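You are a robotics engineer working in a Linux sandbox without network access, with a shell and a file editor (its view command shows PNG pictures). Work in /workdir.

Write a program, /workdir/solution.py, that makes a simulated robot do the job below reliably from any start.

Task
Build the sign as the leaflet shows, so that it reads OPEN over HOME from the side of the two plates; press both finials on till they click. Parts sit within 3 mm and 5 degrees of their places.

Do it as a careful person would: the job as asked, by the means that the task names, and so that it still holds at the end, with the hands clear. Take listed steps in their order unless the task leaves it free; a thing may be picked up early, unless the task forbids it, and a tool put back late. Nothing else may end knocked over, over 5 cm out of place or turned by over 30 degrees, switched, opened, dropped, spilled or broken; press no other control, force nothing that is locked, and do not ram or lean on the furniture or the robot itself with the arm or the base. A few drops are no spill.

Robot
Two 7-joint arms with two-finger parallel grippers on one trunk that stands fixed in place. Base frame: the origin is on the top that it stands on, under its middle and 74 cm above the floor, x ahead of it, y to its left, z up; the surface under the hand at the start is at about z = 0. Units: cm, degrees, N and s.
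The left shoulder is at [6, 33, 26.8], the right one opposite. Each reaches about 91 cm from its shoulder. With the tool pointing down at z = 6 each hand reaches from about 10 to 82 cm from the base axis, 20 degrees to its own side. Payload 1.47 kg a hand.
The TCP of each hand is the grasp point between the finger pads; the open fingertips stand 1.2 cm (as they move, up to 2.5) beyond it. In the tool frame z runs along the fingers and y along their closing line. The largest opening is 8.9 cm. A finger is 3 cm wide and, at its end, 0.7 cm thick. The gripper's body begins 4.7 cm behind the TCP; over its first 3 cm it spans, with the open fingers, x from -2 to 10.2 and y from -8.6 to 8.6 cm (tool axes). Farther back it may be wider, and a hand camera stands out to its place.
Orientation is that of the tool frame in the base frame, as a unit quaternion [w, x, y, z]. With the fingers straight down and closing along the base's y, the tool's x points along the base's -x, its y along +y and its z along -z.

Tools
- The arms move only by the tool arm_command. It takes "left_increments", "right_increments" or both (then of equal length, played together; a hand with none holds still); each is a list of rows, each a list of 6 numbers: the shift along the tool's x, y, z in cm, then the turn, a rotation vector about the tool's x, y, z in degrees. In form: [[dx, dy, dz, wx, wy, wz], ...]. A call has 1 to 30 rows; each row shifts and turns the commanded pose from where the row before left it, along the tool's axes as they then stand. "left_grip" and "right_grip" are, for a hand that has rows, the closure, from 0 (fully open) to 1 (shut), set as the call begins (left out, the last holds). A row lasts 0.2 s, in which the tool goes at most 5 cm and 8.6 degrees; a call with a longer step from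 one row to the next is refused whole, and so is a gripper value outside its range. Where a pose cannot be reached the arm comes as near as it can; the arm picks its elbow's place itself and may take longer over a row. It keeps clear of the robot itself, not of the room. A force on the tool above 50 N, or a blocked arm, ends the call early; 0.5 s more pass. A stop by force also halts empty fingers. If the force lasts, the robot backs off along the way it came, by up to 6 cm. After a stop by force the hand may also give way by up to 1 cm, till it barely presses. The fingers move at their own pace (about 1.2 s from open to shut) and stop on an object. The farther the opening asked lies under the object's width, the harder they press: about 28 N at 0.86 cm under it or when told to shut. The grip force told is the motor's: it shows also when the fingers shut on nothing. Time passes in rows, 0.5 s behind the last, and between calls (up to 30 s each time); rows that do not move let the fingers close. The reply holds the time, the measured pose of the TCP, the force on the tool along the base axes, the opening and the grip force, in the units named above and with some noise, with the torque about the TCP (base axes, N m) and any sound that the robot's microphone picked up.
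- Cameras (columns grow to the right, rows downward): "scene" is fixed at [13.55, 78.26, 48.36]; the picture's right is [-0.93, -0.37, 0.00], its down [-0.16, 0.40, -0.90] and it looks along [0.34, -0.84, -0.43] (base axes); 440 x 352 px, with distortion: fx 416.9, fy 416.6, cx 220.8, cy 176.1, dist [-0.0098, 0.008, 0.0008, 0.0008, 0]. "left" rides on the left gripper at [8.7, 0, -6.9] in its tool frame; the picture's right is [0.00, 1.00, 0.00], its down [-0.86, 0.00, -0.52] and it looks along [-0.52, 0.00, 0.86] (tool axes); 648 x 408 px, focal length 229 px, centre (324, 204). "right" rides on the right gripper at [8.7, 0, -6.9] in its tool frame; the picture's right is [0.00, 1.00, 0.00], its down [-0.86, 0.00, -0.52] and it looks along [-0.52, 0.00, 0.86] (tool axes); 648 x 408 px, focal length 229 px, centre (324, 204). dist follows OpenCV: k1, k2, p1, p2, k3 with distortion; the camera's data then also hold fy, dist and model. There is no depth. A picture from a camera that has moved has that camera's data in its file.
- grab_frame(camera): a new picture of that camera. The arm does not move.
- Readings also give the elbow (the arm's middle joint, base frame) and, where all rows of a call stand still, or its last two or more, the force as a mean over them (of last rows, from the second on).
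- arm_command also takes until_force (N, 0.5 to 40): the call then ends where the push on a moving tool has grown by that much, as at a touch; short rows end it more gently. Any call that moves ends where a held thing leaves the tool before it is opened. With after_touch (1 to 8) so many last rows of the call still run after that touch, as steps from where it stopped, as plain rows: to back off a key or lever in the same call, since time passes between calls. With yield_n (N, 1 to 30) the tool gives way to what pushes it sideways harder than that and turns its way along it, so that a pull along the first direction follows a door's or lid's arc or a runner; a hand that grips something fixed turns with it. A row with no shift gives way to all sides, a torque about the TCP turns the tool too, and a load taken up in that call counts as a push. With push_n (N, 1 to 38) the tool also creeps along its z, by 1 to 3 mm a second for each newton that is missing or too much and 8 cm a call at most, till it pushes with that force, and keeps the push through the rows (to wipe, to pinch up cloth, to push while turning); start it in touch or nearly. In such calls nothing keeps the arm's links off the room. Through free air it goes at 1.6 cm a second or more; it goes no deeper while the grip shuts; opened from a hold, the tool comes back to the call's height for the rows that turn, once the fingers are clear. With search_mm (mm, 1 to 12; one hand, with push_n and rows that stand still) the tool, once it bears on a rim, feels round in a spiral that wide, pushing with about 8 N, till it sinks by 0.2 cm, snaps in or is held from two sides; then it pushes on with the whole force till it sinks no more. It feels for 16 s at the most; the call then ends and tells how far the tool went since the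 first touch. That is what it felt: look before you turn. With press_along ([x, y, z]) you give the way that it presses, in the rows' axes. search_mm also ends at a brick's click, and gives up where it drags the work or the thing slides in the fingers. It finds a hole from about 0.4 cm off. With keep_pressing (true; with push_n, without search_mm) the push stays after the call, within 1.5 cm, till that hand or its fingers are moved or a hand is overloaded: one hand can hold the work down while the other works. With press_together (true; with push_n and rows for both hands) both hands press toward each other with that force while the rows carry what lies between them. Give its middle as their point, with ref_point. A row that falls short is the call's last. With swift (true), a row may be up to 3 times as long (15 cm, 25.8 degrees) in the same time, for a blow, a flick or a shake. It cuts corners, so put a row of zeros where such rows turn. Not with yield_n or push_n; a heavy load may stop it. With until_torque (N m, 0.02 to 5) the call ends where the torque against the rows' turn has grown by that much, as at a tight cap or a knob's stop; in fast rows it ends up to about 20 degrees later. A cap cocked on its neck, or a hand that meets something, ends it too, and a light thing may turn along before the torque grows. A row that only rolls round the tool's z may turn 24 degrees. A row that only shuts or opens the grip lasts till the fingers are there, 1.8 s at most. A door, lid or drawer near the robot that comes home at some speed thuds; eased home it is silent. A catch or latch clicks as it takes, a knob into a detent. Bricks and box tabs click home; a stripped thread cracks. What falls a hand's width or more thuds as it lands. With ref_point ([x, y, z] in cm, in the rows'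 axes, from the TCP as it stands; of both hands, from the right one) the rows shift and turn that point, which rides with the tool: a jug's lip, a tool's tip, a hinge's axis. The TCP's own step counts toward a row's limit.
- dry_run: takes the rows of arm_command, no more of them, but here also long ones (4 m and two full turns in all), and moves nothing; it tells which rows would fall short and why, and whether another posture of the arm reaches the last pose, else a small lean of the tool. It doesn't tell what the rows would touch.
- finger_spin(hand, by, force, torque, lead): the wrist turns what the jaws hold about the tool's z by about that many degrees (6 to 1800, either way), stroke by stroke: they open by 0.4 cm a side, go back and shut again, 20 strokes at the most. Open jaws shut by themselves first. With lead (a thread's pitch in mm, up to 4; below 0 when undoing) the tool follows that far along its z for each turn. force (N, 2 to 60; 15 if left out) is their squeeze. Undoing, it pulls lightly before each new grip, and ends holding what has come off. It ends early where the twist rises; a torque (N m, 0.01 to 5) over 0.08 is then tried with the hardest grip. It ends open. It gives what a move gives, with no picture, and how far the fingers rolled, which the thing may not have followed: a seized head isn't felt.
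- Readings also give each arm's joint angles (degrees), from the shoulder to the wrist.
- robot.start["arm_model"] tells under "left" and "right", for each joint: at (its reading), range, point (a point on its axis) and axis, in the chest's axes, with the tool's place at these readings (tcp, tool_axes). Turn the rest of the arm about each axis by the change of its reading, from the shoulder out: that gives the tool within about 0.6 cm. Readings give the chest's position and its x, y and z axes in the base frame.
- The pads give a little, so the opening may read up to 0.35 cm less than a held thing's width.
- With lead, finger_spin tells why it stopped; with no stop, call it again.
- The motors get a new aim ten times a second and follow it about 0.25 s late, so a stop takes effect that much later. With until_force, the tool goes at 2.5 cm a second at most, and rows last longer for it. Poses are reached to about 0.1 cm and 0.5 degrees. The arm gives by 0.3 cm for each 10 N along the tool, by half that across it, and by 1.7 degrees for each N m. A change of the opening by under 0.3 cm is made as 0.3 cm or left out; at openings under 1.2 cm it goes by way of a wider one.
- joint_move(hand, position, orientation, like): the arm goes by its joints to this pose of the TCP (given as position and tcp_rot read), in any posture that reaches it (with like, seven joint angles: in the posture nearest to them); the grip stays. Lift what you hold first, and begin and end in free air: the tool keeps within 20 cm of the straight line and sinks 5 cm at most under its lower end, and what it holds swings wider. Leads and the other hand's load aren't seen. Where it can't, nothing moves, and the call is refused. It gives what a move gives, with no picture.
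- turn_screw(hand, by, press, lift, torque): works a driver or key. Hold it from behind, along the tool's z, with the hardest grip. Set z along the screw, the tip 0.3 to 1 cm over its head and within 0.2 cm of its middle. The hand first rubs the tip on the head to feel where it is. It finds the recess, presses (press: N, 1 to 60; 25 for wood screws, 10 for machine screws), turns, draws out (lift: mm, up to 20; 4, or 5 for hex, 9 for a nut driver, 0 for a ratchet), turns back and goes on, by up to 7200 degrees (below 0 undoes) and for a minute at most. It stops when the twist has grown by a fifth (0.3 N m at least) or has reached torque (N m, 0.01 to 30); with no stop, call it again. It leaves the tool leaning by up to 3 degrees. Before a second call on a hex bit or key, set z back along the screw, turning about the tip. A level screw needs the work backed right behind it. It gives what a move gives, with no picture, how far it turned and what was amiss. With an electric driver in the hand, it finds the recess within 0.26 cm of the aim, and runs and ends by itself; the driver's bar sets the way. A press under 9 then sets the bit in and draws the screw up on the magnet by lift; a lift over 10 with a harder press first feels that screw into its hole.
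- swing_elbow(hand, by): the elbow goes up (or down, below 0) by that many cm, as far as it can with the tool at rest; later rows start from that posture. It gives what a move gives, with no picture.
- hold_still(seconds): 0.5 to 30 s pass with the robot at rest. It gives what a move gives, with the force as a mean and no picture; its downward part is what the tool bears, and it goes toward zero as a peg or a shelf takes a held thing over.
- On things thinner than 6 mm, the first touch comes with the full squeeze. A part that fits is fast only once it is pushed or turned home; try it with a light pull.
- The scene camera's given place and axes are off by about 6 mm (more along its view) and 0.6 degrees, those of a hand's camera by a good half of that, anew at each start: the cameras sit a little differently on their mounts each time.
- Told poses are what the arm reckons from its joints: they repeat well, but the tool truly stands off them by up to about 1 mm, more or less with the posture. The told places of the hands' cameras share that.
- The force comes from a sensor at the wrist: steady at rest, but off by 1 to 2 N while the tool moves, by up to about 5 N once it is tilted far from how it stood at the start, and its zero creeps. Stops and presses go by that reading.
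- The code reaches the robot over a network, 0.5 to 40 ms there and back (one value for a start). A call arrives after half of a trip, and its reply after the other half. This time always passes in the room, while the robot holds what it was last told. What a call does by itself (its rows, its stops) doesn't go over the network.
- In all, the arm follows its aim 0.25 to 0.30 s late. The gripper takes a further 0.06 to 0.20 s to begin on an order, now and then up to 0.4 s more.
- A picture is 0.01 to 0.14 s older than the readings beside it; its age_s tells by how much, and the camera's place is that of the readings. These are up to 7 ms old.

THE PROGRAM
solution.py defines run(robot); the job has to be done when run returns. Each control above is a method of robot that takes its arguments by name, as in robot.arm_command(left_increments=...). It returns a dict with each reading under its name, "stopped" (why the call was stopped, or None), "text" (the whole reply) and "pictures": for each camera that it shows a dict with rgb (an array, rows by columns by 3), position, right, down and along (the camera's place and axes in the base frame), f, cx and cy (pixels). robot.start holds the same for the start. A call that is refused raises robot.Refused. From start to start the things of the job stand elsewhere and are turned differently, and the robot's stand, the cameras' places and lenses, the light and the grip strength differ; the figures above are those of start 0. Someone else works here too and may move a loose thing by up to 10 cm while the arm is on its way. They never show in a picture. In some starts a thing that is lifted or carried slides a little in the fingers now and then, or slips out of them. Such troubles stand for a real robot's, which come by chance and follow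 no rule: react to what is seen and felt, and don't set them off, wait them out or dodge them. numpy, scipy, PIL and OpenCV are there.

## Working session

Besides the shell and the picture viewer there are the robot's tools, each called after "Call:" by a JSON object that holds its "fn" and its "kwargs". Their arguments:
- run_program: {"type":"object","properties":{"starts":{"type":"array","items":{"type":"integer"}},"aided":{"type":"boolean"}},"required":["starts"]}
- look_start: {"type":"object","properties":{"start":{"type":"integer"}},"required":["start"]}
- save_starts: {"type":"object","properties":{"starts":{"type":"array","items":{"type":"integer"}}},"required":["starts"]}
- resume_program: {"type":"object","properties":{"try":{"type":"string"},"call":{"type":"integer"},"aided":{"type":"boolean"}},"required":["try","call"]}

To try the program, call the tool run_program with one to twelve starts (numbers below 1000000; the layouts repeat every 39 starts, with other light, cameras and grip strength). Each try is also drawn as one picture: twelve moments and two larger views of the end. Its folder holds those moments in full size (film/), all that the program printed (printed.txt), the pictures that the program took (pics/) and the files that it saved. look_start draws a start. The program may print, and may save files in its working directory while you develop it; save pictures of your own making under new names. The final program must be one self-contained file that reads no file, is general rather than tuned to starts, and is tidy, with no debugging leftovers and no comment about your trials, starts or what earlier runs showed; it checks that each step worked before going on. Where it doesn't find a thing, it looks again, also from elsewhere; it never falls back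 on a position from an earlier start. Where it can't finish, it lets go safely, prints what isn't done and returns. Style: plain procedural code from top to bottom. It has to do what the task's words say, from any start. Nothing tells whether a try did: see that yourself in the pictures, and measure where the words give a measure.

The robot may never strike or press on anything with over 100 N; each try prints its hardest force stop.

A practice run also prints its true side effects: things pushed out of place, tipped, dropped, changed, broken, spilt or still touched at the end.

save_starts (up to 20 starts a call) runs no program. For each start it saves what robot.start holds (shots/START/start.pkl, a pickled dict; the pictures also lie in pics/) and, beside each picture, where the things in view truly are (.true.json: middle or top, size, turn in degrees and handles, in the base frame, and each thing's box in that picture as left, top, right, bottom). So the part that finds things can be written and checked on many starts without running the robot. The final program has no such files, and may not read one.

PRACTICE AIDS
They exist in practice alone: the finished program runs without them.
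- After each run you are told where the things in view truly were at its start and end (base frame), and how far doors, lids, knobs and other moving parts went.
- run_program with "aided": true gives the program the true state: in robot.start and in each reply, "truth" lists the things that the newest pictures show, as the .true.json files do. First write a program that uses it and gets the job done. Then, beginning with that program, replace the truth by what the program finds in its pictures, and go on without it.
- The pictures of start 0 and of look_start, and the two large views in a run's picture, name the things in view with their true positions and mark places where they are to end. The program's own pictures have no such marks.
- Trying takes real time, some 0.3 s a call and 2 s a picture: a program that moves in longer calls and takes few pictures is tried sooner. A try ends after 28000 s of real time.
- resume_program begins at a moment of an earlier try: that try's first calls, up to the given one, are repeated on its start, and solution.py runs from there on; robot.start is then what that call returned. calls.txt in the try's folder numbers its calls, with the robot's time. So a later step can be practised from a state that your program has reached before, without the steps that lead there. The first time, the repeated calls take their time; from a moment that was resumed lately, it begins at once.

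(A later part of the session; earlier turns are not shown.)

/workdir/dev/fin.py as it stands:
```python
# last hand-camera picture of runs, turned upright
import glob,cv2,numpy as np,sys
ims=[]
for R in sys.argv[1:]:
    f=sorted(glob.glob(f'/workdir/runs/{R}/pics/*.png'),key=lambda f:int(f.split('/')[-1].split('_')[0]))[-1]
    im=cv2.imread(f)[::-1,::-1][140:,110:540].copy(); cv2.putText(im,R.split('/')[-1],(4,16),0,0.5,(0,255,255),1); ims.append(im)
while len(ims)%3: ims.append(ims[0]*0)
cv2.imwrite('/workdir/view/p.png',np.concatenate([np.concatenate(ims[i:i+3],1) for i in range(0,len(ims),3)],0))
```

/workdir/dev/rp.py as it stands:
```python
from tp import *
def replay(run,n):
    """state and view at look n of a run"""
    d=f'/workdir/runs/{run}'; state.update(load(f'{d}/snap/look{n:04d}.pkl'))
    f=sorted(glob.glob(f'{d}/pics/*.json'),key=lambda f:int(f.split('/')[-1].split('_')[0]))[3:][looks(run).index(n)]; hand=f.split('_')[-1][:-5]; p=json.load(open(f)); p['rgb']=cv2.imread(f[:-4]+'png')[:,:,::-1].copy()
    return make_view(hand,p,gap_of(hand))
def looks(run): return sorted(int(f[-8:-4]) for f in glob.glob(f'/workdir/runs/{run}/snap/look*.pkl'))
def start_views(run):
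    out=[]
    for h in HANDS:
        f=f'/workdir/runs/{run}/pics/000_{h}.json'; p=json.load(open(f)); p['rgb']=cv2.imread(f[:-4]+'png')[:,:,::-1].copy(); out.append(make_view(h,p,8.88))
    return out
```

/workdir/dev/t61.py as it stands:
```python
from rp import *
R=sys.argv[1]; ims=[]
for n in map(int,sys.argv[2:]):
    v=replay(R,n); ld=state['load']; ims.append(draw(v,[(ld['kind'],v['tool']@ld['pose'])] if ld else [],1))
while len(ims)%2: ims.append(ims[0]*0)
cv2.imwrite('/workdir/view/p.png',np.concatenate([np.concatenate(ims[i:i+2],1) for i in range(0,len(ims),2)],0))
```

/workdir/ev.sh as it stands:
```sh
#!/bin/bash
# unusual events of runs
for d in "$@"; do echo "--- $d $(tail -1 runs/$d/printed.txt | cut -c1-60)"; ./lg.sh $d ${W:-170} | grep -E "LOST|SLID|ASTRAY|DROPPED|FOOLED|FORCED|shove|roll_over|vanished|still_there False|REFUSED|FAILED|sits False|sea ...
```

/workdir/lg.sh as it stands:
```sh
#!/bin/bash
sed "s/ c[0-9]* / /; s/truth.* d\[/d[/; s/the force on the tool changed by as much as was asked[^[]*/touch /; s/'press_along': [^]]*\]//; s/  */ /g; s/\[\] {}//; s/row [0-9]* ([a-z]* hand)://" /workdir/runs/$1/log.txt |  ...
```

```bash
cd /workdir && python3 dev/fin.py 036_start{85,86,87,93,94,95,96,97,98,99}; X="find_sign True|move_over finial True" W=150 ./ev.sh 036_start{85,86,87,93,94,95,96,97,98,99} | cut -c1-140; grep -hE "until_force': (24|30|40)" runs/036_*/log.txt | sed "s/.*arm_command//; s/{'until_force': //; s/the force on the tool changed by as much as was asked[^[]*/touch /; s/{'stopped.*//; s/{'heard.*//; s/\[\] {}//; s/row [0-9]* ([a-z]* hand)://; s/  */ /g; s/gap [0-9.]*//" | cut -c1-100
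```

```text
--- 036_start85 {} The sign is built.
--- 036_start86 {} The sign is built.
29 t39 locate 14v m0 H[19.6 35.1 0. ]0.52/100 O[24.2 28.2 -0. ]0.59/93 M[34.2 24.1 0. ]0.62/118 E[46. 29.5 0. ]0.64/81 O MISSING P[35.9 38.5
34 t78 locate 15v m0 O MISSING N[45.9 37.9 0. ]0.51/217
112 t204 see_held 0.61 moved [-0.32 0.01 0.14][ 0. -3.8 0. ] SLID d[0.15 0.15 0.08] yaw 80.0 tilt 0
148 t244 feel_in False
151 t246 see_held 0.79 moved [ 0.24 0.01 -0.16][-0.1 0.1 0. ] SLID d[ 0.1 -0.05 -0.03] yaw 80.0 tilt 4
240 t376 REFUSED joint_move it found no way there; nothing moved
--- 036_start87 {} The sign is built.
170 t308 holding LOST post gap 0.0 at [ 44.5 -30.89 8.78]
184 t329 give_up_load None
247 t428 still_there False rail 0.13 [16.72 6.02 0. ] d[ 4.18 -3.72 -0. ] yaw 73.0 tilt 0
540 t915 feel_into_groove False
541 t916 holding LOST time gap 0.0 at [33.24 -8.06 11.4 ]
557 t950 give_up_load None
576 t1004 move_over time True
--- 036_start93 {} The sign is built.
81 t156 travel FAILED left [ 21.3 2.7 12.7 115.2 2.7 64.3 -30. ] -> [ 43.2 13.45 -0.01 119.57 0.21 46.93 -46.08]
81 t156 holding LOST O gap 0.0 at [44.61 5.81 21.81]
99 t197 give_up_load None
212 t398 travel FAILED right [ -9.7 -20.3 -5. 154.1 30.4 61.1 -129.1] -> [ 67.68 20.27 0.36 124.09 -88.76 53.1 -42.21]
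212 t398 holding LOST post gap 0.0 at [ 35.11 -30.78 14.18]
226 t419 give_up_load None
280 t502 shut_in_by ['O']
280 t502 move_over O False
280 t502 clear_round O False
341 t611 press finial None
393 t698 move_over O False
416 t768 shove O True
436 t824 move_over O True
--- 036_start94 {} The sign is built.
178 t304 REFUSED joint_move it found no way there; nothing moved
--- 036_start95 {} The sign is built.
448 t778 move_over day True
--- 036_start96 {} The sign is built.
132 t245 see_held 0.75 moved [-0.17 0. 0.22][-0. -1.1 -0. ] SLID d[-0.18 0.02 -0.01] yaw -163.0 tilt 1
139 t257 see_held 0.78 moved [-0.12 -0. 0.35][ 0. -1.2 0. ] SLID d[-0.09 -0.06 0.03] yaw -90.0 tilt 1
160 t292 still_there False post 0.06 [ 35.97 -23.18 0.9 ] d[-5.4 -1.23 0. ] yaw 4.0 tilt 90
215 t390 move_over post True
333 t570 travel FAILED left [ 2.3 0.6 6.9 125.8 0. 53.7 107.5] -> [ 37.75 -5.09 0. 124.42 -0.11 60.78 127.84]
333 t570 holding LOST O gap 0.0 at [50.65 25.9 17.16]
347 t602 give_up_load None
369 t664 move_over O True
418 t728 feel_in False
505 t834 give_up_load None
606 t1001 see_held 0.73 moved [ 0.34 -0. 0.38][-0. 0.7 -0. ] SLID d[ 0.04 -0.09 -0. ] yaw -90.0 tilt 4
629 t1043 holding LOST day gap 0.0 at [ 24.91 -35.94 13.43]
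643 t1071 give_up_load None
--- 036_start97 {} The sign is built.
49 t108 see_held 0.46 moved [ 0.66 -0.01 1.78][ 0. 0.4 -0. ] SLID d[-0.23 0.41 -1.07] yaw 119.0 tilt 7
52 t111 see_held 0.80 moved [ 0.16 -0.01 1.23][ 0.1 8.3 -0. ] SLID d[ 0.02 -0.07 -0.09] yaw 87.0 tilt 10
150 t275 see_held 0.67 moved [-0.17 0.01 0.39][-0. -1.2 0. ] SLID d[-0.11 -0.03 0.02] yaw -93.0 tilt 1
219 t393 move_over post True
393 t659 see_held 0.12 moved [-0.03 -0.01 -0.03][ 0. 0.1 -0. ] ASTRAY d[-0.09 -0.06 -2.27] yaw 127.0 tilt 10
398 t667 see_held 0.26 moved [ 0.15 -0. 1.56][ 0. -0.2 0. ] SLID ASTRAY d[-0.27 -0.07 -0.69] yaw -150.0 tilt 10
420 t701 give_up_load None
532 t906 move_over time True
--- 036_start98 {} The sign is built.
--- 036_start99 {} The sign is built.
161 t274 still_there False post 0.04 [ 40.13 -64.09 0.9 ] d[-4.53 -3.53 -0. ] yaw -175.0 tilt 90
219 t371 move_over post True
 l 24} stop: touch [42.71, 4.74, 14.8] F [0.6, -2.0, 3.4]  ['heard: snap'] 
 r 24} stop: touch [42.39, -26.92, 14.5] F [0.2, 0.0, 1.0]  ['heard: snap'] 
 l 24} stop: touch [49.59, 15.15, 15.87] F [0.7, 1.0, 1.2]  [] 
 r 24} stop: touch [43.82, -15.64, 14.68] F [3.3, -0.3, 3.6]  ['heard: snap'] 
 r 24} stop: touch [39.83, 12.82, 15.92] F [0.0, -0.8, 1.5]  ['heard: snap'] 
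 r 24} stop: touch [40.56, -19.35, 14.68] F [1.8, -0.4, 1.1]  ['heard: snap'] 
 r 24} stop: touch [41.03, 11.74, 16.0] F [-0.5, -0.4, 2.8]  [] 
 r 30} stop: touch [42.92, 11.75, 18.83] F [-0.2, -0.9, 4.5]  [] 
 r 40} stop: None [42.97, 11.85, 18.8] F [-0.7, -2.1, 38.8]  ['heard: snap'] 
 r 24} stop: touch [44.19, -20.01, 15.88] F [-1.2, 0.2, 2.1]  [] 
 l 24} stop: touch [40.92, 14.69, 14.71] F [0.7, -0.7, 1.6]  ['heard: snap'] 
 r 24} stop: touch [40.34, -16.8, 14.73] F [0.2, 0.9, 1.7]  [] 
 r 24} stop: None [38.57, 9.79, 14.63] F [-0.6, -1.3, 24.4]  ['heard: snap'] 
 r 24} stop: touch [41.34, -21.4, 14.71] F [0.6, -0.4, 0.8]  ['heard: snap'] 
 r 24} stop: None [39.54, 12.34, 14.71] F [-1.9, -1.2, 21.8]  ['heard: snap'] 
 r 24} stop: touch [41.77, -18.56, 14.68] F [-0.1, -0.2, 0.8]  ['heard: snap'] 
 r 24} stop: touch [40.06, -9.26, 14.69] F [-0.9, -1.1, 1.3]  [] 
 r 24} stop: touch [38.95, -41.05, 14.65] F [0.1, -0.7, 1.9]  ['heard: snap'] 
 r 24} stop: touch [42.27, -17.61, 15.94] F [0.6, 0.7, 0.8]  ['heard: snap'] 
 r 24} stop: touch [43.56, -49.18, 15.91] F [0.2, -0.9, 0.6]  ['heard: snap'] 
 r 24} stop: touch [41.37, -26.85, 14.65] F [2.8, -1.0, 3.2]  [] 
 r 24} stop: touch [39.63, -58.27, 14.66] F [-2.3, 1.2, 2.6]  [] 
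```

View /workdir/view/p.png

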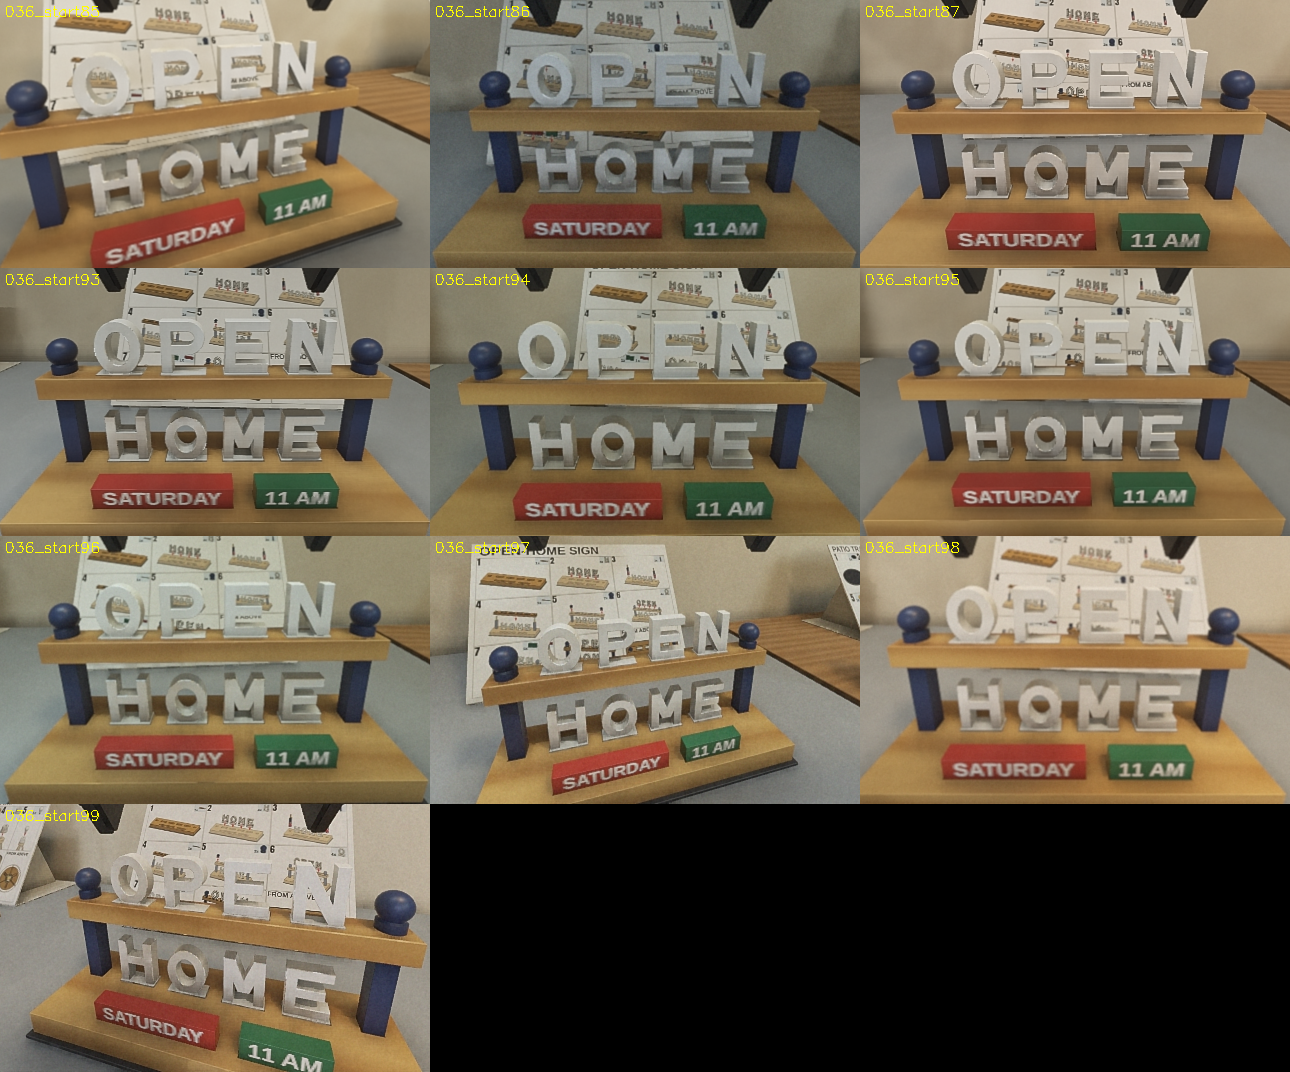

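```bash
cd /workdir && cp -r src src_bak9 && sed -n 75,210p src/c_vision.py; ./lg.sh 036_start96 150 | awk '$1>=470 && $1<=506' | grep -v -E "see_sign|stop: None" | head -30; ./lg.sh 036_start87 150 | awk '$1>=525 && $1<=542' | grep -v -E "see_sign" | head -30
```

```text
    return (sample(view["free"], pixels, cv2.INTER_NEAREST) > 0) & (depth > 3)


# ---------------------------------------------------------------- the gripper's shape

# Straight edges of an open finger's outline, in tool axes.
FINGER_EDGES = np.array([[(1.52, 5.13, 1.03), (1.52, 4.64, 1.03)], [(1.52, 5.2, 0.85), (1.51, 5.22, -0.49)],
                         [(0.72, 5.9, -0.12), (0.71, 5.92, -2.36)], [(1.12, 4.43, 1.01), (-1.03, 4.45, 1.05)],
                         [(-1.4, 4.43, 0.78), (-1.43, 4.44, -2.41)], [(0.61, 6.7, -3.46), (0.6, 7.44, -4.18)]])


def fingertip(gap):
    """How far the fingertips stand beyond the TCP at this opening."""
    return np.interp(gap, (0, 1.8, 3.6, 5.3, 7, 8.9), (2.45, 2.5, 2.43, 2.23, 1.85, 1.22))


def corners(xs, ys, zs):
    return np.array([(x, y, z) for x in xs for y in ys for z in zs], float)


def gripper_hulls(gap):
    """Convex pieces of the fingers, their links and the body, in tool axes."""
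    g, tip = gap / 2, fingertip(gap)
    hulls = [np.r_[corners((-2.2, 2.2), (-5.2, 5.2), (-4.7,)), corners((-3, 3), (-5.3, 5.3), (-9,))]]
    for side in (1, -1):
        pad = np.r_[corners((-1.55, 1.55), (g, g + 0.7), (tip,)),
                    corners((-1.55, 1.55), (g, g + 1.4), (tip - 1, tip - 4))]
        link = np.r_[corners((-1.5, 1.5), (g + 0.3, g + 1.5), (tip - 3.7, tip - 5.3)),
                     corners((-1.5, 1.5), (1.2,), (-4.7,))]
        knuckle = np.r_[corners((-0.7, 0.7), (g + 1.4,), (tip - 4, tip - 5.5)),
                        corners((-0.7, 0.7), (g + 4.95,), (tip - 6.6, tip - 7.4)),
                        corners((-0.7, 0.7), (4.5,), (-7.5,))]
        hulls += [piece * (1, side, 1) for piece in (pad, link, knuckle)]
    return hulls


# ---------------------------------------------------------------- fitting models to edges

def find_edges(view, points, directions, reach, masked=True):
    """For model edge points: the distance to the picture's edge, how that changes as the
    point moves, and a weight. Points that aren't in sight are left out."""
    pixels, depth = project(view, points)
    along = project(view, points + 0.02 * directions)[0] - pixels
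    seen = length(along) * depth > 0.004 * view["f"]
    if masked:
        seen &= in_sight(view, pixels, depth)
    points, pixels, along = points[seen], pixels[seen], unit(along[seen])
    if not len(points):
        return points, np.zeros(0), points, np.zeros(0)
    normal = along[:, ::-1] * (1, -1)
    offsets = np.arange(-reach - 1, reach + 1.01, 0.5)
    line = pixels[:, None] + offsets[:, None] * normal[:, None]
    profile = sum(sample(view["linear"], line + k * along[:, None]) for k in (-1, 0, 1)) / 3
    slope = length(profile[:, 2:] - profile[:, :-2]) / (profile.mean((1, 2))[:, None] + 0.1)
    middle, before, after, offsets = slope[:, 1:-1], slope[:, :-2], slope[:, 2:], offsets[2:-2]
    strength = middle / (middle + 0.08) * ((middle >= before) & (middle > after))
    best = np.arange(len(points)), (strength * np.exp(-(offsets / reach) ** 2)).argmax(1)
    bend = np.minimum(before[best] - 2 * middle[best] + after[best], -1e-9)
    distance = offsets[best[1]] + np.clip(0.25 * (before[best] - after[best]) / bend, -0.25, 0.25)
    rate = np.stack([((project(view, points + 0.01 * axis)[0] - pixels) * normal).sum(1) * 100
                     for axis in np.eye(3)], 1)
    return points, distance, rate, strength[best] ** 2


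def hidden(points, eye, obstacles):
    covered = np.zeros(len(points), bool)
    for pose, half, radius in obstacles:
        start = apply(inv(pose), eye)
        sides = np.array([-1, 1])[:, None, None] * (half + radius + 0.1)
        shares = (sides - start) / (apply(inv(pose), points) - start + 1e-9)
        enters, leaves = shares.min(0).max(1), shares.max(0).min(1)
        covered |= (enters < np.minimum(leaves, 1)) & (leaves > 0)
    return covered


def seen_outline(view, kind, pose, cover=()):
    """A part's outline in base axes, without what the obstacles in cover hide."""
    eye = camera_of(view)[:3, 3]
    points, directions = outline(kind, apply(inv(pose), eye))
    points = apply(pose, points)
    seen = ~hidden(points, eye, cover)
    return points[seen], directions[seen] @ pose[:3, :3].T


def model_edges(view, kind, pose, reach, cover=()):
    return find_edges(view, *seen_outline(view, kind, pose, cover), reach)


def finger_outline():
    return np.concatenate([edge(a * (1, side, 1), b * (1, side, 1), UP, UP, 0.25)
                           for a, b in FINGER_EDGES for side in (1, -1)])


def finger_edges(view, reach):
    rows = finger_outline()
    return find_edges(view, apply(view["tool"], rows[:, 0]), rows[:, 1] @ view["tool"][:3, :3].T, reach, False)


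def rates_for(frame, points, rate):
    """How the pixel distances change with a shift and a turn about the frame's own axes."""
    rate = rate @ frame[:3, :3]
    return np.c_[rate, np.radians(np.cross(apply(inv(frame), points), rate))]


def solve(rates, distance, weight, reach, spread, so_far):
    """One robust least-squares step; spread tells how far each unknown may go from its start."""
    prior = 1 / np.maximum(spread, 1e-4) ** 2
    step = np.zeros(len(prior))
    for scale in (reach / 2, reach / 4):
        w = weight / (1 + ((distance - rates @ step) / max(scale, 0.5)) ** 2)
        step = np.linalg.solve(rates.T * w @ rates + np.diag(prior), rates.T @ (w * distance) - prior * so_far)
    return step


def fit_together(models, views, spread, frame, reaches):
    """The motion that lays models (kind, pose, cover) on the edges of the views. It shifts and
    turns about the axes of frame by about as much as spread says."""
    total = np.zeros(6)
    for reach in reaches:
        motion = frame @ twist(total) @ inv(frame)
        found = [model_edges(view, kind, motion @ pose, reach, cover) for view in views for kind, pose, cover in models]
        points, distance, rate, weight = (np.concatenate(column) for column in zip(*found))
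        total += solve(rates_for(moved(frame, frame[:3, :3] @ total[:3]), points, rate),
                       distance, weight, reach, spread, total)
    return frame @ twist(total) @ inv(frame)


def refine(kind, pose, views, spread, frame=None, reaches=(4, 3, 2, 2, 1.5), cover=()):
    """Moves one model onto the edges of the views; without a frame, about level axes."""
    frame = shift(*pose[:3, 3]) if frame is None else frame
    return fit_together([(kind, pose, cover)], views, spread, frame, reaches) @ pose

470 t785 above [-0.09 0.21 2.05]
472 t786 arm_command l {'until_force': 8} stop:  touch [40.49, 5.99, 19.17] F [1.3, 0.2, 1.2] gap 1.4 [] {'stopped in row 12 (left hand)': "the force 
472 t789 above [-0.05 -0.18 1.13]
472 t789 above [-0.05 -0.18 1.13]
473 t790 above [-0.05 -0.16 1.89]
475 t791 arm_command l {'until_force': 8} stop:  touch [40.48, 6.15, 19.71] F [0.9, 0.4, 1.1] gap 1.4 [] {'stopped in row 6 (left hand)': "the force o
475 t792 above [-0.06 -0.02 1.67]
475 t792 above [-0.06 -0.02 1.67]
476 t793 above [-0.15 0.02 1.98]
478 t794 arm_command l {'until_force': 8} stop:  touch [40.64, 6.14, 19.72] F [1.1, 0.7, 1.6] gap 1.4 [] {'stopped in row 6 (left hand)': "the force o
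478 t796 above [ 0.1 -0.03 1.68]
478 t796 above [ 0.1 -0.03 1.68]
479 t796 above [0.01 0.05 2.01]
481 t797 arm_command l {'until_force': 8} stop:  touch [40.35, 6.31, 19.72] F [1.4, -0.1, 1.5] gap 1.4 [] {'stopped in row 7 (left hand)': "the force 
481 t799 above [-0.19 0.14 1.68]
481 t799 above [-0.19 0.14 1.68]
482 t800 above [-0.2 0.19 2.04]
484 t801 arm_command l {'until_force': 8} stop:  touch [40.7, 5.96, 19.23] F [0.9, 0.7, 0.7] gap 1.4 [] {'stopped in row 11 (left hand)': "the force o
484 t804 above [ 0.16 -0.21 1.19]
484 t804 above [ 0.16 -0.21 1.19]
485 t804 above [ 0.12 -0.18 1.87]
487 t805 arm_command l {'until_force': 8} stop:  touch [40.7, 6.32, 19.74] F [1.0, 0.6, 1.7] gap 1.4 [] {'stopped in row 6 (left hand)': "the force on
487 t807 above [0.16 0.15 1.7 ]
487 t807 above [0.16 0.15 1.7 ]
488 t808 above [0.07 0.23 1.95]
490 t808 arm_command l {'until_force': 8} stop:  touch [40.45, 6.0, 19.14] F [1.3, 0.5, 1.6] gap 1.4 [] {'stopped in row 11 (left hand)': "the force o
490 t811 above [-0.09 -0.17 1.1 ]
490 t811 above [-0.09 -0.17 1.1 ]
491 t812 above [-0.14 -0.12 1.86]
493 t813 arm_command l {'until_force': 8} stop:  touch [40.5, 6.5, 19.77] F [1.3, 0.0, 1.5] gap 1.4 [] {'stopped in row 6 (left hand)': "the force on 
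525 t898 still_there True time 0.86 [ 17.21 -27.48 -0. ] d[-0.11 -0.12 0. ] yaw 150.0 tilt 0
527 t899 still_there True time 0.83 [ 17.25 -27.49 -0. ] d[-0.15 -0.11 0. ] yaw 150.0 tilt 0
529 t901 still_there True time 0.82 [ 17.28 -27.53 -0. ] d[-0.18 -0.07 0. ] yaw 150.0 tilt 0
532 t905 see_held 0.82 moved [-0.08 -0.02 0.02][ 0. 0.1 -0.1] d[ 0.02 -0.13 0.03] yaw 150.0 tilt 1
532 t905 take time True
536 t910 see_held 0.58 moved [ 0.06 0. -0.06][-0. 0.1 0. ] d[ 0.04 -0.13 -0.23] yaw -90.0 tilt 20
540 t914 arm_command r {'until_force': 4} stop:  touch [33.25, -8.25, 8.89] F [0.6, 0.6, 0.3] gap 1.59 [] {'stopped in row 5 (right hand)': "the force
540 t915 feel_into_groove False
541 t915 arm_command r {} stop:  the held thing left the tool; the commanded pose is now the [33.21, -8.21, 11.43] F [0.9, 0.6, 0.3] gap 0.0 [] {'stop
541 t916 holding LOST time gap 0.0 at [33.24 -8.06 11.4 ]
541 t916 holding LOST time gap 0.0 at [33.24 -8.06 11.4 ]
541 t916 holding LOST time gap 0.0 at [33.24 -8.06 11.4 ]
541 t916 holding LOST time gap 0.0 at [33.24 -8.06 11.4 ]
541 t916 holding LOST time gap 0.0 at [33.24 -8.06 11.4 ]
```

```bash
cd /workdir && cat src/*.py > /tmp/all.py && awk 'length>120{print NR": "length}' /tmp/all.py | tr '\n' ' '; python3 - <<'E'
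import ast,re,collections
s=open('/tmp/all.py').read(); t=ast.parse(s)
names=[]
for n in t.body:
    if isinstance(n,ast.FunctionDef): names.append(n.name)
    if isinstance(n,ast.Assign):
        for x in ast.walk(n.targets[0]):
            if isinstance(x,ast.Name): names.append(x.id)
use=collections.Counter(x.id for x in ast.walk(t) if isinstance(x,ast.Name) and isinstance(x.ctx,ast.Load))
print('\nunused',[n for n in names if not use[n]], 'dups',[n for n,c in collections.Counter(names).items() if c>1])
for f in [n for n in t.body if isinstance(n,ast.FunctionDef)]:
    st={x.id for x in ast.walk(f) if isinstance(x,ast.Name) and isinstance(x.ctx,ast.Store)}|{a.arg for a in f.args.args}
    ld={x.id for x in ast.walk(f) if isinstance(x,ast.Name) and isinstance(x.ctx,ast.Load)}
    u=st-ld-{'_'}; sh=st&set(names)
    if u or sh: print(f.name,'unused' if u else '',u or '','shadows' if sh else '',sh or '')
E
```

```text
175: 128 514: 122 1059: 123 1312: 123 1358: 123 1409: 124 1418: 121 1442: 127 1498: 123 1586: 124 1607: 141 1609: 122 1695: 122 1737: 121 1755: 121 1972: 129 2145: 122 2167: 124 2181: 135 
unused ['run'] dups []
prism   shadows {'corners'}
fit_together   shadows {'found'}
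match   shadows {'found'}
search   shadows {'found'}
calibrate   shadows {'found'}
find_leaflet   shadows {'found'}
hand_points   shadows {'near'}
robot_obstacles   shadows {'found'}
obstacles_for   shadows {'found'}
stepping_stones   shadows {'found'}
grips_for   shadows {'found'}
approaches   shadows {'play'}
best_slide   shadows {'found'}
crosswise_share   shadows {'found'}
see_sign   shadows {'found'}
```

```bash
cd /workdir && ./lg.sh 036_start96 170 | awk '$1>=345 && $1<=422' | grep -v -E "above|stopovers|plan_carry O none" | cut -c1-150 | head -44; ./lg.sh 036_start96 170 | awk '$1>=418 && $1<=530' | grep -E "see_held|note_touch|feel_in|put_down|sits|plan_carry" | cut -c1-150
```

```text
347 t602 locate 5v m1 O[49.8 28.2 2.2][-62. -74. -62.]0.75/399<etter 0.1 tilt 90>
347 t602 find_again ['O'] True near [50.65 25.9 17.16] fallen 1
347 t602 give_up_load None
347 t602 plan_carry O left cost 3.5 grip [1.56 0. 5.66][-166.3 -0. 68.9] out [0. 0. 8.]
347 t602 plan_carry O left cost 3.2 grip [1.56 0. 5.66][-166.3 -0. 68.9] out [0. 0. 8.]
347 t602 plan_carry O left cost 3.2 grip [1.56 0. 5.66][-166.3 -0. 68.9] out [0. 0. 8.]
352 t639 still_there True O 0.82 [49.79 28.29 2.2 ] d[ 0.02 -0.19 0. ] yaw -80.0 tilt 90
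354 t641 still_there True O 0.81 [49.78 28.29 2.2 ] d[ 0.02 -0.19 0. ] yaw -80.0 tilt 90
356 t643 still_there True O 0.88 [49.8 28.27 2.2 ] d[ 0.01 -0.17 0. ] yaw -80.0 tilt 90
359 t646 see_held 0.65 moved [ 0.01 -0. -0. ][0. 0.1 0. ] d[ 0.08 -0.27 -0.04] yaw 60.0 tilt 90
359 t646 take O True
365 t656 see_held 0.71 moved [ 0. -0.02 0.05][ 0. -0. -0.1] d[-0.08 -0.01 -0.09] yaw 120.0 tilt 0
366 t656 arm_command l {'until_force': 3} stop: None [22.81, 8.69, 6.85] F [1.0, 0.4, 0.2] gap 1.4 
367 t658 arm_command l {'until_force': 3} stop:  touch [22.76, 8.59, 5.72] F [1.2, 0.4, 1.1] gap 1.4 [] {'stopped in row 8 (left hand)': "the force on
369 t664 put_down True
369 t664 move_over O True
369 t664 plan_carry O left cost 0.4 grip [0.18 0. 6.51][178.5 0. -23.5] out [0. 0. 8.]
372 t674 still_there True O 0.80 [21.94 10.03 -0. ] d[ 0.06 -0.03 -0.05] yaw 120.0 tilt 0
374 t676 still_there True O 0.70 [21.96 10.04 -0. ] d[ 0.04 -0.04 -0.05] yaw 120.0 tilt 0
376 t678 still_there True O 0.74 [21.96 10.09 -0. ] d[ 0.04 -0.09 -0.05] yaw 120.0 tilt 0
379 t682 see_held 0.69 moved [-0.07 -0.02 0.03][ 0. -0.2 -0.1] d[ 0.04 -0.12 0.02] yaw 120.0 tilt 0
379 t682 take O True
382 t685 see_held 0.46 moved [0.13 0.01 0.01][-0.1 0.2 0. ] d[-0. 0.01 -0.37] yaw 90.0 tilt 2
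382 t685 see_sign 0.92 of 940 [-0.12 -0.21 0.01][-0.2 0. 0.2]
383 t685 arm_command l {'until_force': 5} stop: None [40.57, 6.03, 20.95] F [0.7, 0.2, 0.4] gap 1.4 
384 t686 see_sign 0.93 of 953 [-0. 0.03 -0.04][-0.2 0. 0.1]
385 t686 arm_command l {'until_force': 5} stop: None [40.57, 6.09, 20.05] F [0.9, 0.3, 0.3] gap 1.4 
386 t687 see_sign 0.94 of 964 [ 0.01 0.01 -0.02][-0.2 0.1 0. ]
387 t687 arm_command l {'until_force': 5} stop: None [40.56, 6.06, 19.84] F [0.9, 0.5, 0.9] gap 1.4 
388 t688 arm_command l {'until_force': 8} stop:  touch [40.59, 6.04, 19.82] F [1.1, -0.3, 0.9] gap 1.4 [] {'stopped in row 5 (left hand)': "the force 
388 t690 note_touch False
391 t692 arm_command l {'until_force': 8} stop:  touch [40.59, 6.27, 19.8] F [0.6, 0.4, 1.0] gap 1.4 [] {'stopped in row 7 (left hand)': "the force on
394 t695 arm_command l {'until_force': 8} stop:  touch [40.5, 5.95, 19.07] F [0.9, 0.1, 1.3] gap 1.4 [] {'stopped in row 12 (left hand)': "the force o
397 t700 arm_command l {'until_force': 8} stop:  touch [40.46, 6.09, 19.75] F [1.1, 0.2, 1.1] gap 1.4 [] {'stopped in row 6 (left hand)': "the force o
400 t703 arm_command l {'until_force': 8} stop:  touch [40.64, 6.1, 19.76] F [1.2, -0.1, 1.3] gap 1.4 [] {'stopped in row 7 (left hand)': "the force o
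403 t706 arm_command l {'until_force': 8} stop:  touch [40.45, 6.24, 19.78] F [1.2, 0.2, 1.0] gap 1.4 [] {'stopped in row 7 (left hand)': "the force o
406 t710 arm_command l {'until_force': 8} stop:  touch [40.65, 5.95, 19.11] F [1.1, 0.4, 0.9] gap 1.4 [] {'stopped in row 11 (left hand)': "the force 
409 t714 arm_command l {'until_force': 8} stop:  touch [40.69, 6.23, 19.76] F [0.7, 0.2, 1.0] gap 1.4 [] {'stopped in row 5 (left hand)': "the force o
412 t717 arm_command l {'until_force': 8} stop:  touch [40.48, 5.98, 19.15] F [1.1, 0.1, 1.2] gap 1.4 [] {'stopped in row 12 (left hand)': "the force 
415 t722 arm_command l {'until_force': 8} stop:  touch [40.48, 6.4, 19.77] F [1.1, 0.4, 1.5] gap 1.4 [] {'stopped in row 6 (left hand)': "the force on
418 t725 arm_command l {'until_force': 8} stop:  touch [40.53, 5.83, 19.17] F [1.1, 1.0, 1.2] gap 1.4 [] {'stopped in row 11 (left hand)': "the force 
418 t728 feel_in False
421 t730 see_held 0.44 moved [0.05 0.02 0.06][-0. -0.1 0.1] d[-0.02 -0.14 -0.28] yaw 90.0 tilt 6
421 t730 see_sign 0.92 of 934 [-0.07 -0.01 -0.02][-0.1 0. 0. ]
418 t728 feel_in False
421 t730 see_held 0.44 moved [0.05 0.02 0.06][-0. -0.1 0.1] d[-0.02 -0.14 -0.28] yaw 90.0 tilt 6
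427 t736 note_touch False
457 t774 feel_in False
460 t776 see_held 0.42 moved [-0.07 0. 0.04][ 0. -0.3 0. ] d[ 0.02 -0.15 -0.32] yaw 90.0 tilt 7
466 t781 note_touch False
496 t819 feel_in False
501 t826 see_held 0.29 moved [-0.02 -0.01 0.03][ 0. -0.1 -0. ] d[ 0.11 -0.05 -0.29] yaw -180.0 tilt 7
505 t834 put_down True
505 t834 plan_carry O left cost 0.0 grip [0. 0. 6.19][180. 0. 0.] out [0. 0. 8.]
515 t848 see_held 0.72 moved [-0.01 -0.01 0.02][ 0. -0.1 -0. ] d[ 0.07 -0.05 0.01] yaw -179.0 tilt 0
520 t856 see_held 0.63 moved [-0.01 0.01 0. ][-0. 0. 0.] d[-0.06 -0.03 -0.01] yaw -90.0 tilt 0
526 t863 feel_in True
```

```bash
cd /workdir && ./lg.sh 036_start87 170 | awk '$1>=533 && $1<=560' | uniq | cut -c1-170 | head -24; cd dev; python3 t61.py 036_start87 536 538
```

```text
536 t910 see_held 0.58 moved [ 0.06 0. -0.06][-0. 0.1 0. ] d[ 0.04 -0.13 -0.23] yaw -90.0 tilt 20
536 t910 see_sign 0.65 of 3059 [-0.03 -0.03 -0.02][-0. -0. 0.2]
538 t912 see_sign 0.65 of 2984 [ 0.01 0.01 -0.01][-0. -0.1 -0. ]
540 t914 arm_command r {'until_force': 4} stop:  touch [33.25, -8.25, 8.89] F [0.6, 0.6, 0.3] gap 1.59 [] {'stopped in row 5 (right hand)': "the force on the tool changed
540 t915 feel_into_groove False
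541 t915 arm_command r {} stop:  the held thing left the tool; the commanded pose is now the [33.21, -8.21, 11.43] F [0.9, 0.6, 0.3] gap 0.0 [] {'stopped in row 3 (right 
541 t916 holding LOST time gap 0.0 at [33.24 -8.06 11.4 ]
553 t935 locate 4v m1 time[ 25.8 -10.6 0.8][-74. 61. -61.]0.83/0<plate 0.2 tilt 90>
557 t950 locate 5v m1 time[29.3 -9.9 0.8][-64. -77. 77.]0.82/2<plate 0.2 tilt 90>
557 t950 print_side -0.352
557 t950 find_again ['time'] True near [33.24 -8.06 11.4 ] fallen 1
557 t950 give_up_load None
557 t950 plan_carry time none
557 t950 stopovers up [0. 0. 1.] 24 1.2
557 t950 plan_carry time none
557 t950 stopovers up [0. 1. 0.] 0 inf
557 t950 plan_carry time none
557 t950 stopovers up [ 0. 0. -1.] 0 inf
557 t950 plan_carry time none
557 t950 stopovers up [ 0. -1. 0.] 0 inf
557 t950 plan_carry time none
557 t950 stopovers up [-1. 0. 0.] 24 4.3
557 t950 plan_carry time right cost 5.4 grip [-0.62 2.26 1.8 ][84.9 35.2 35.2] out [0. 0. 8.]
557 t950 stopovers up [1. 0. 0.] 24 4.3
```

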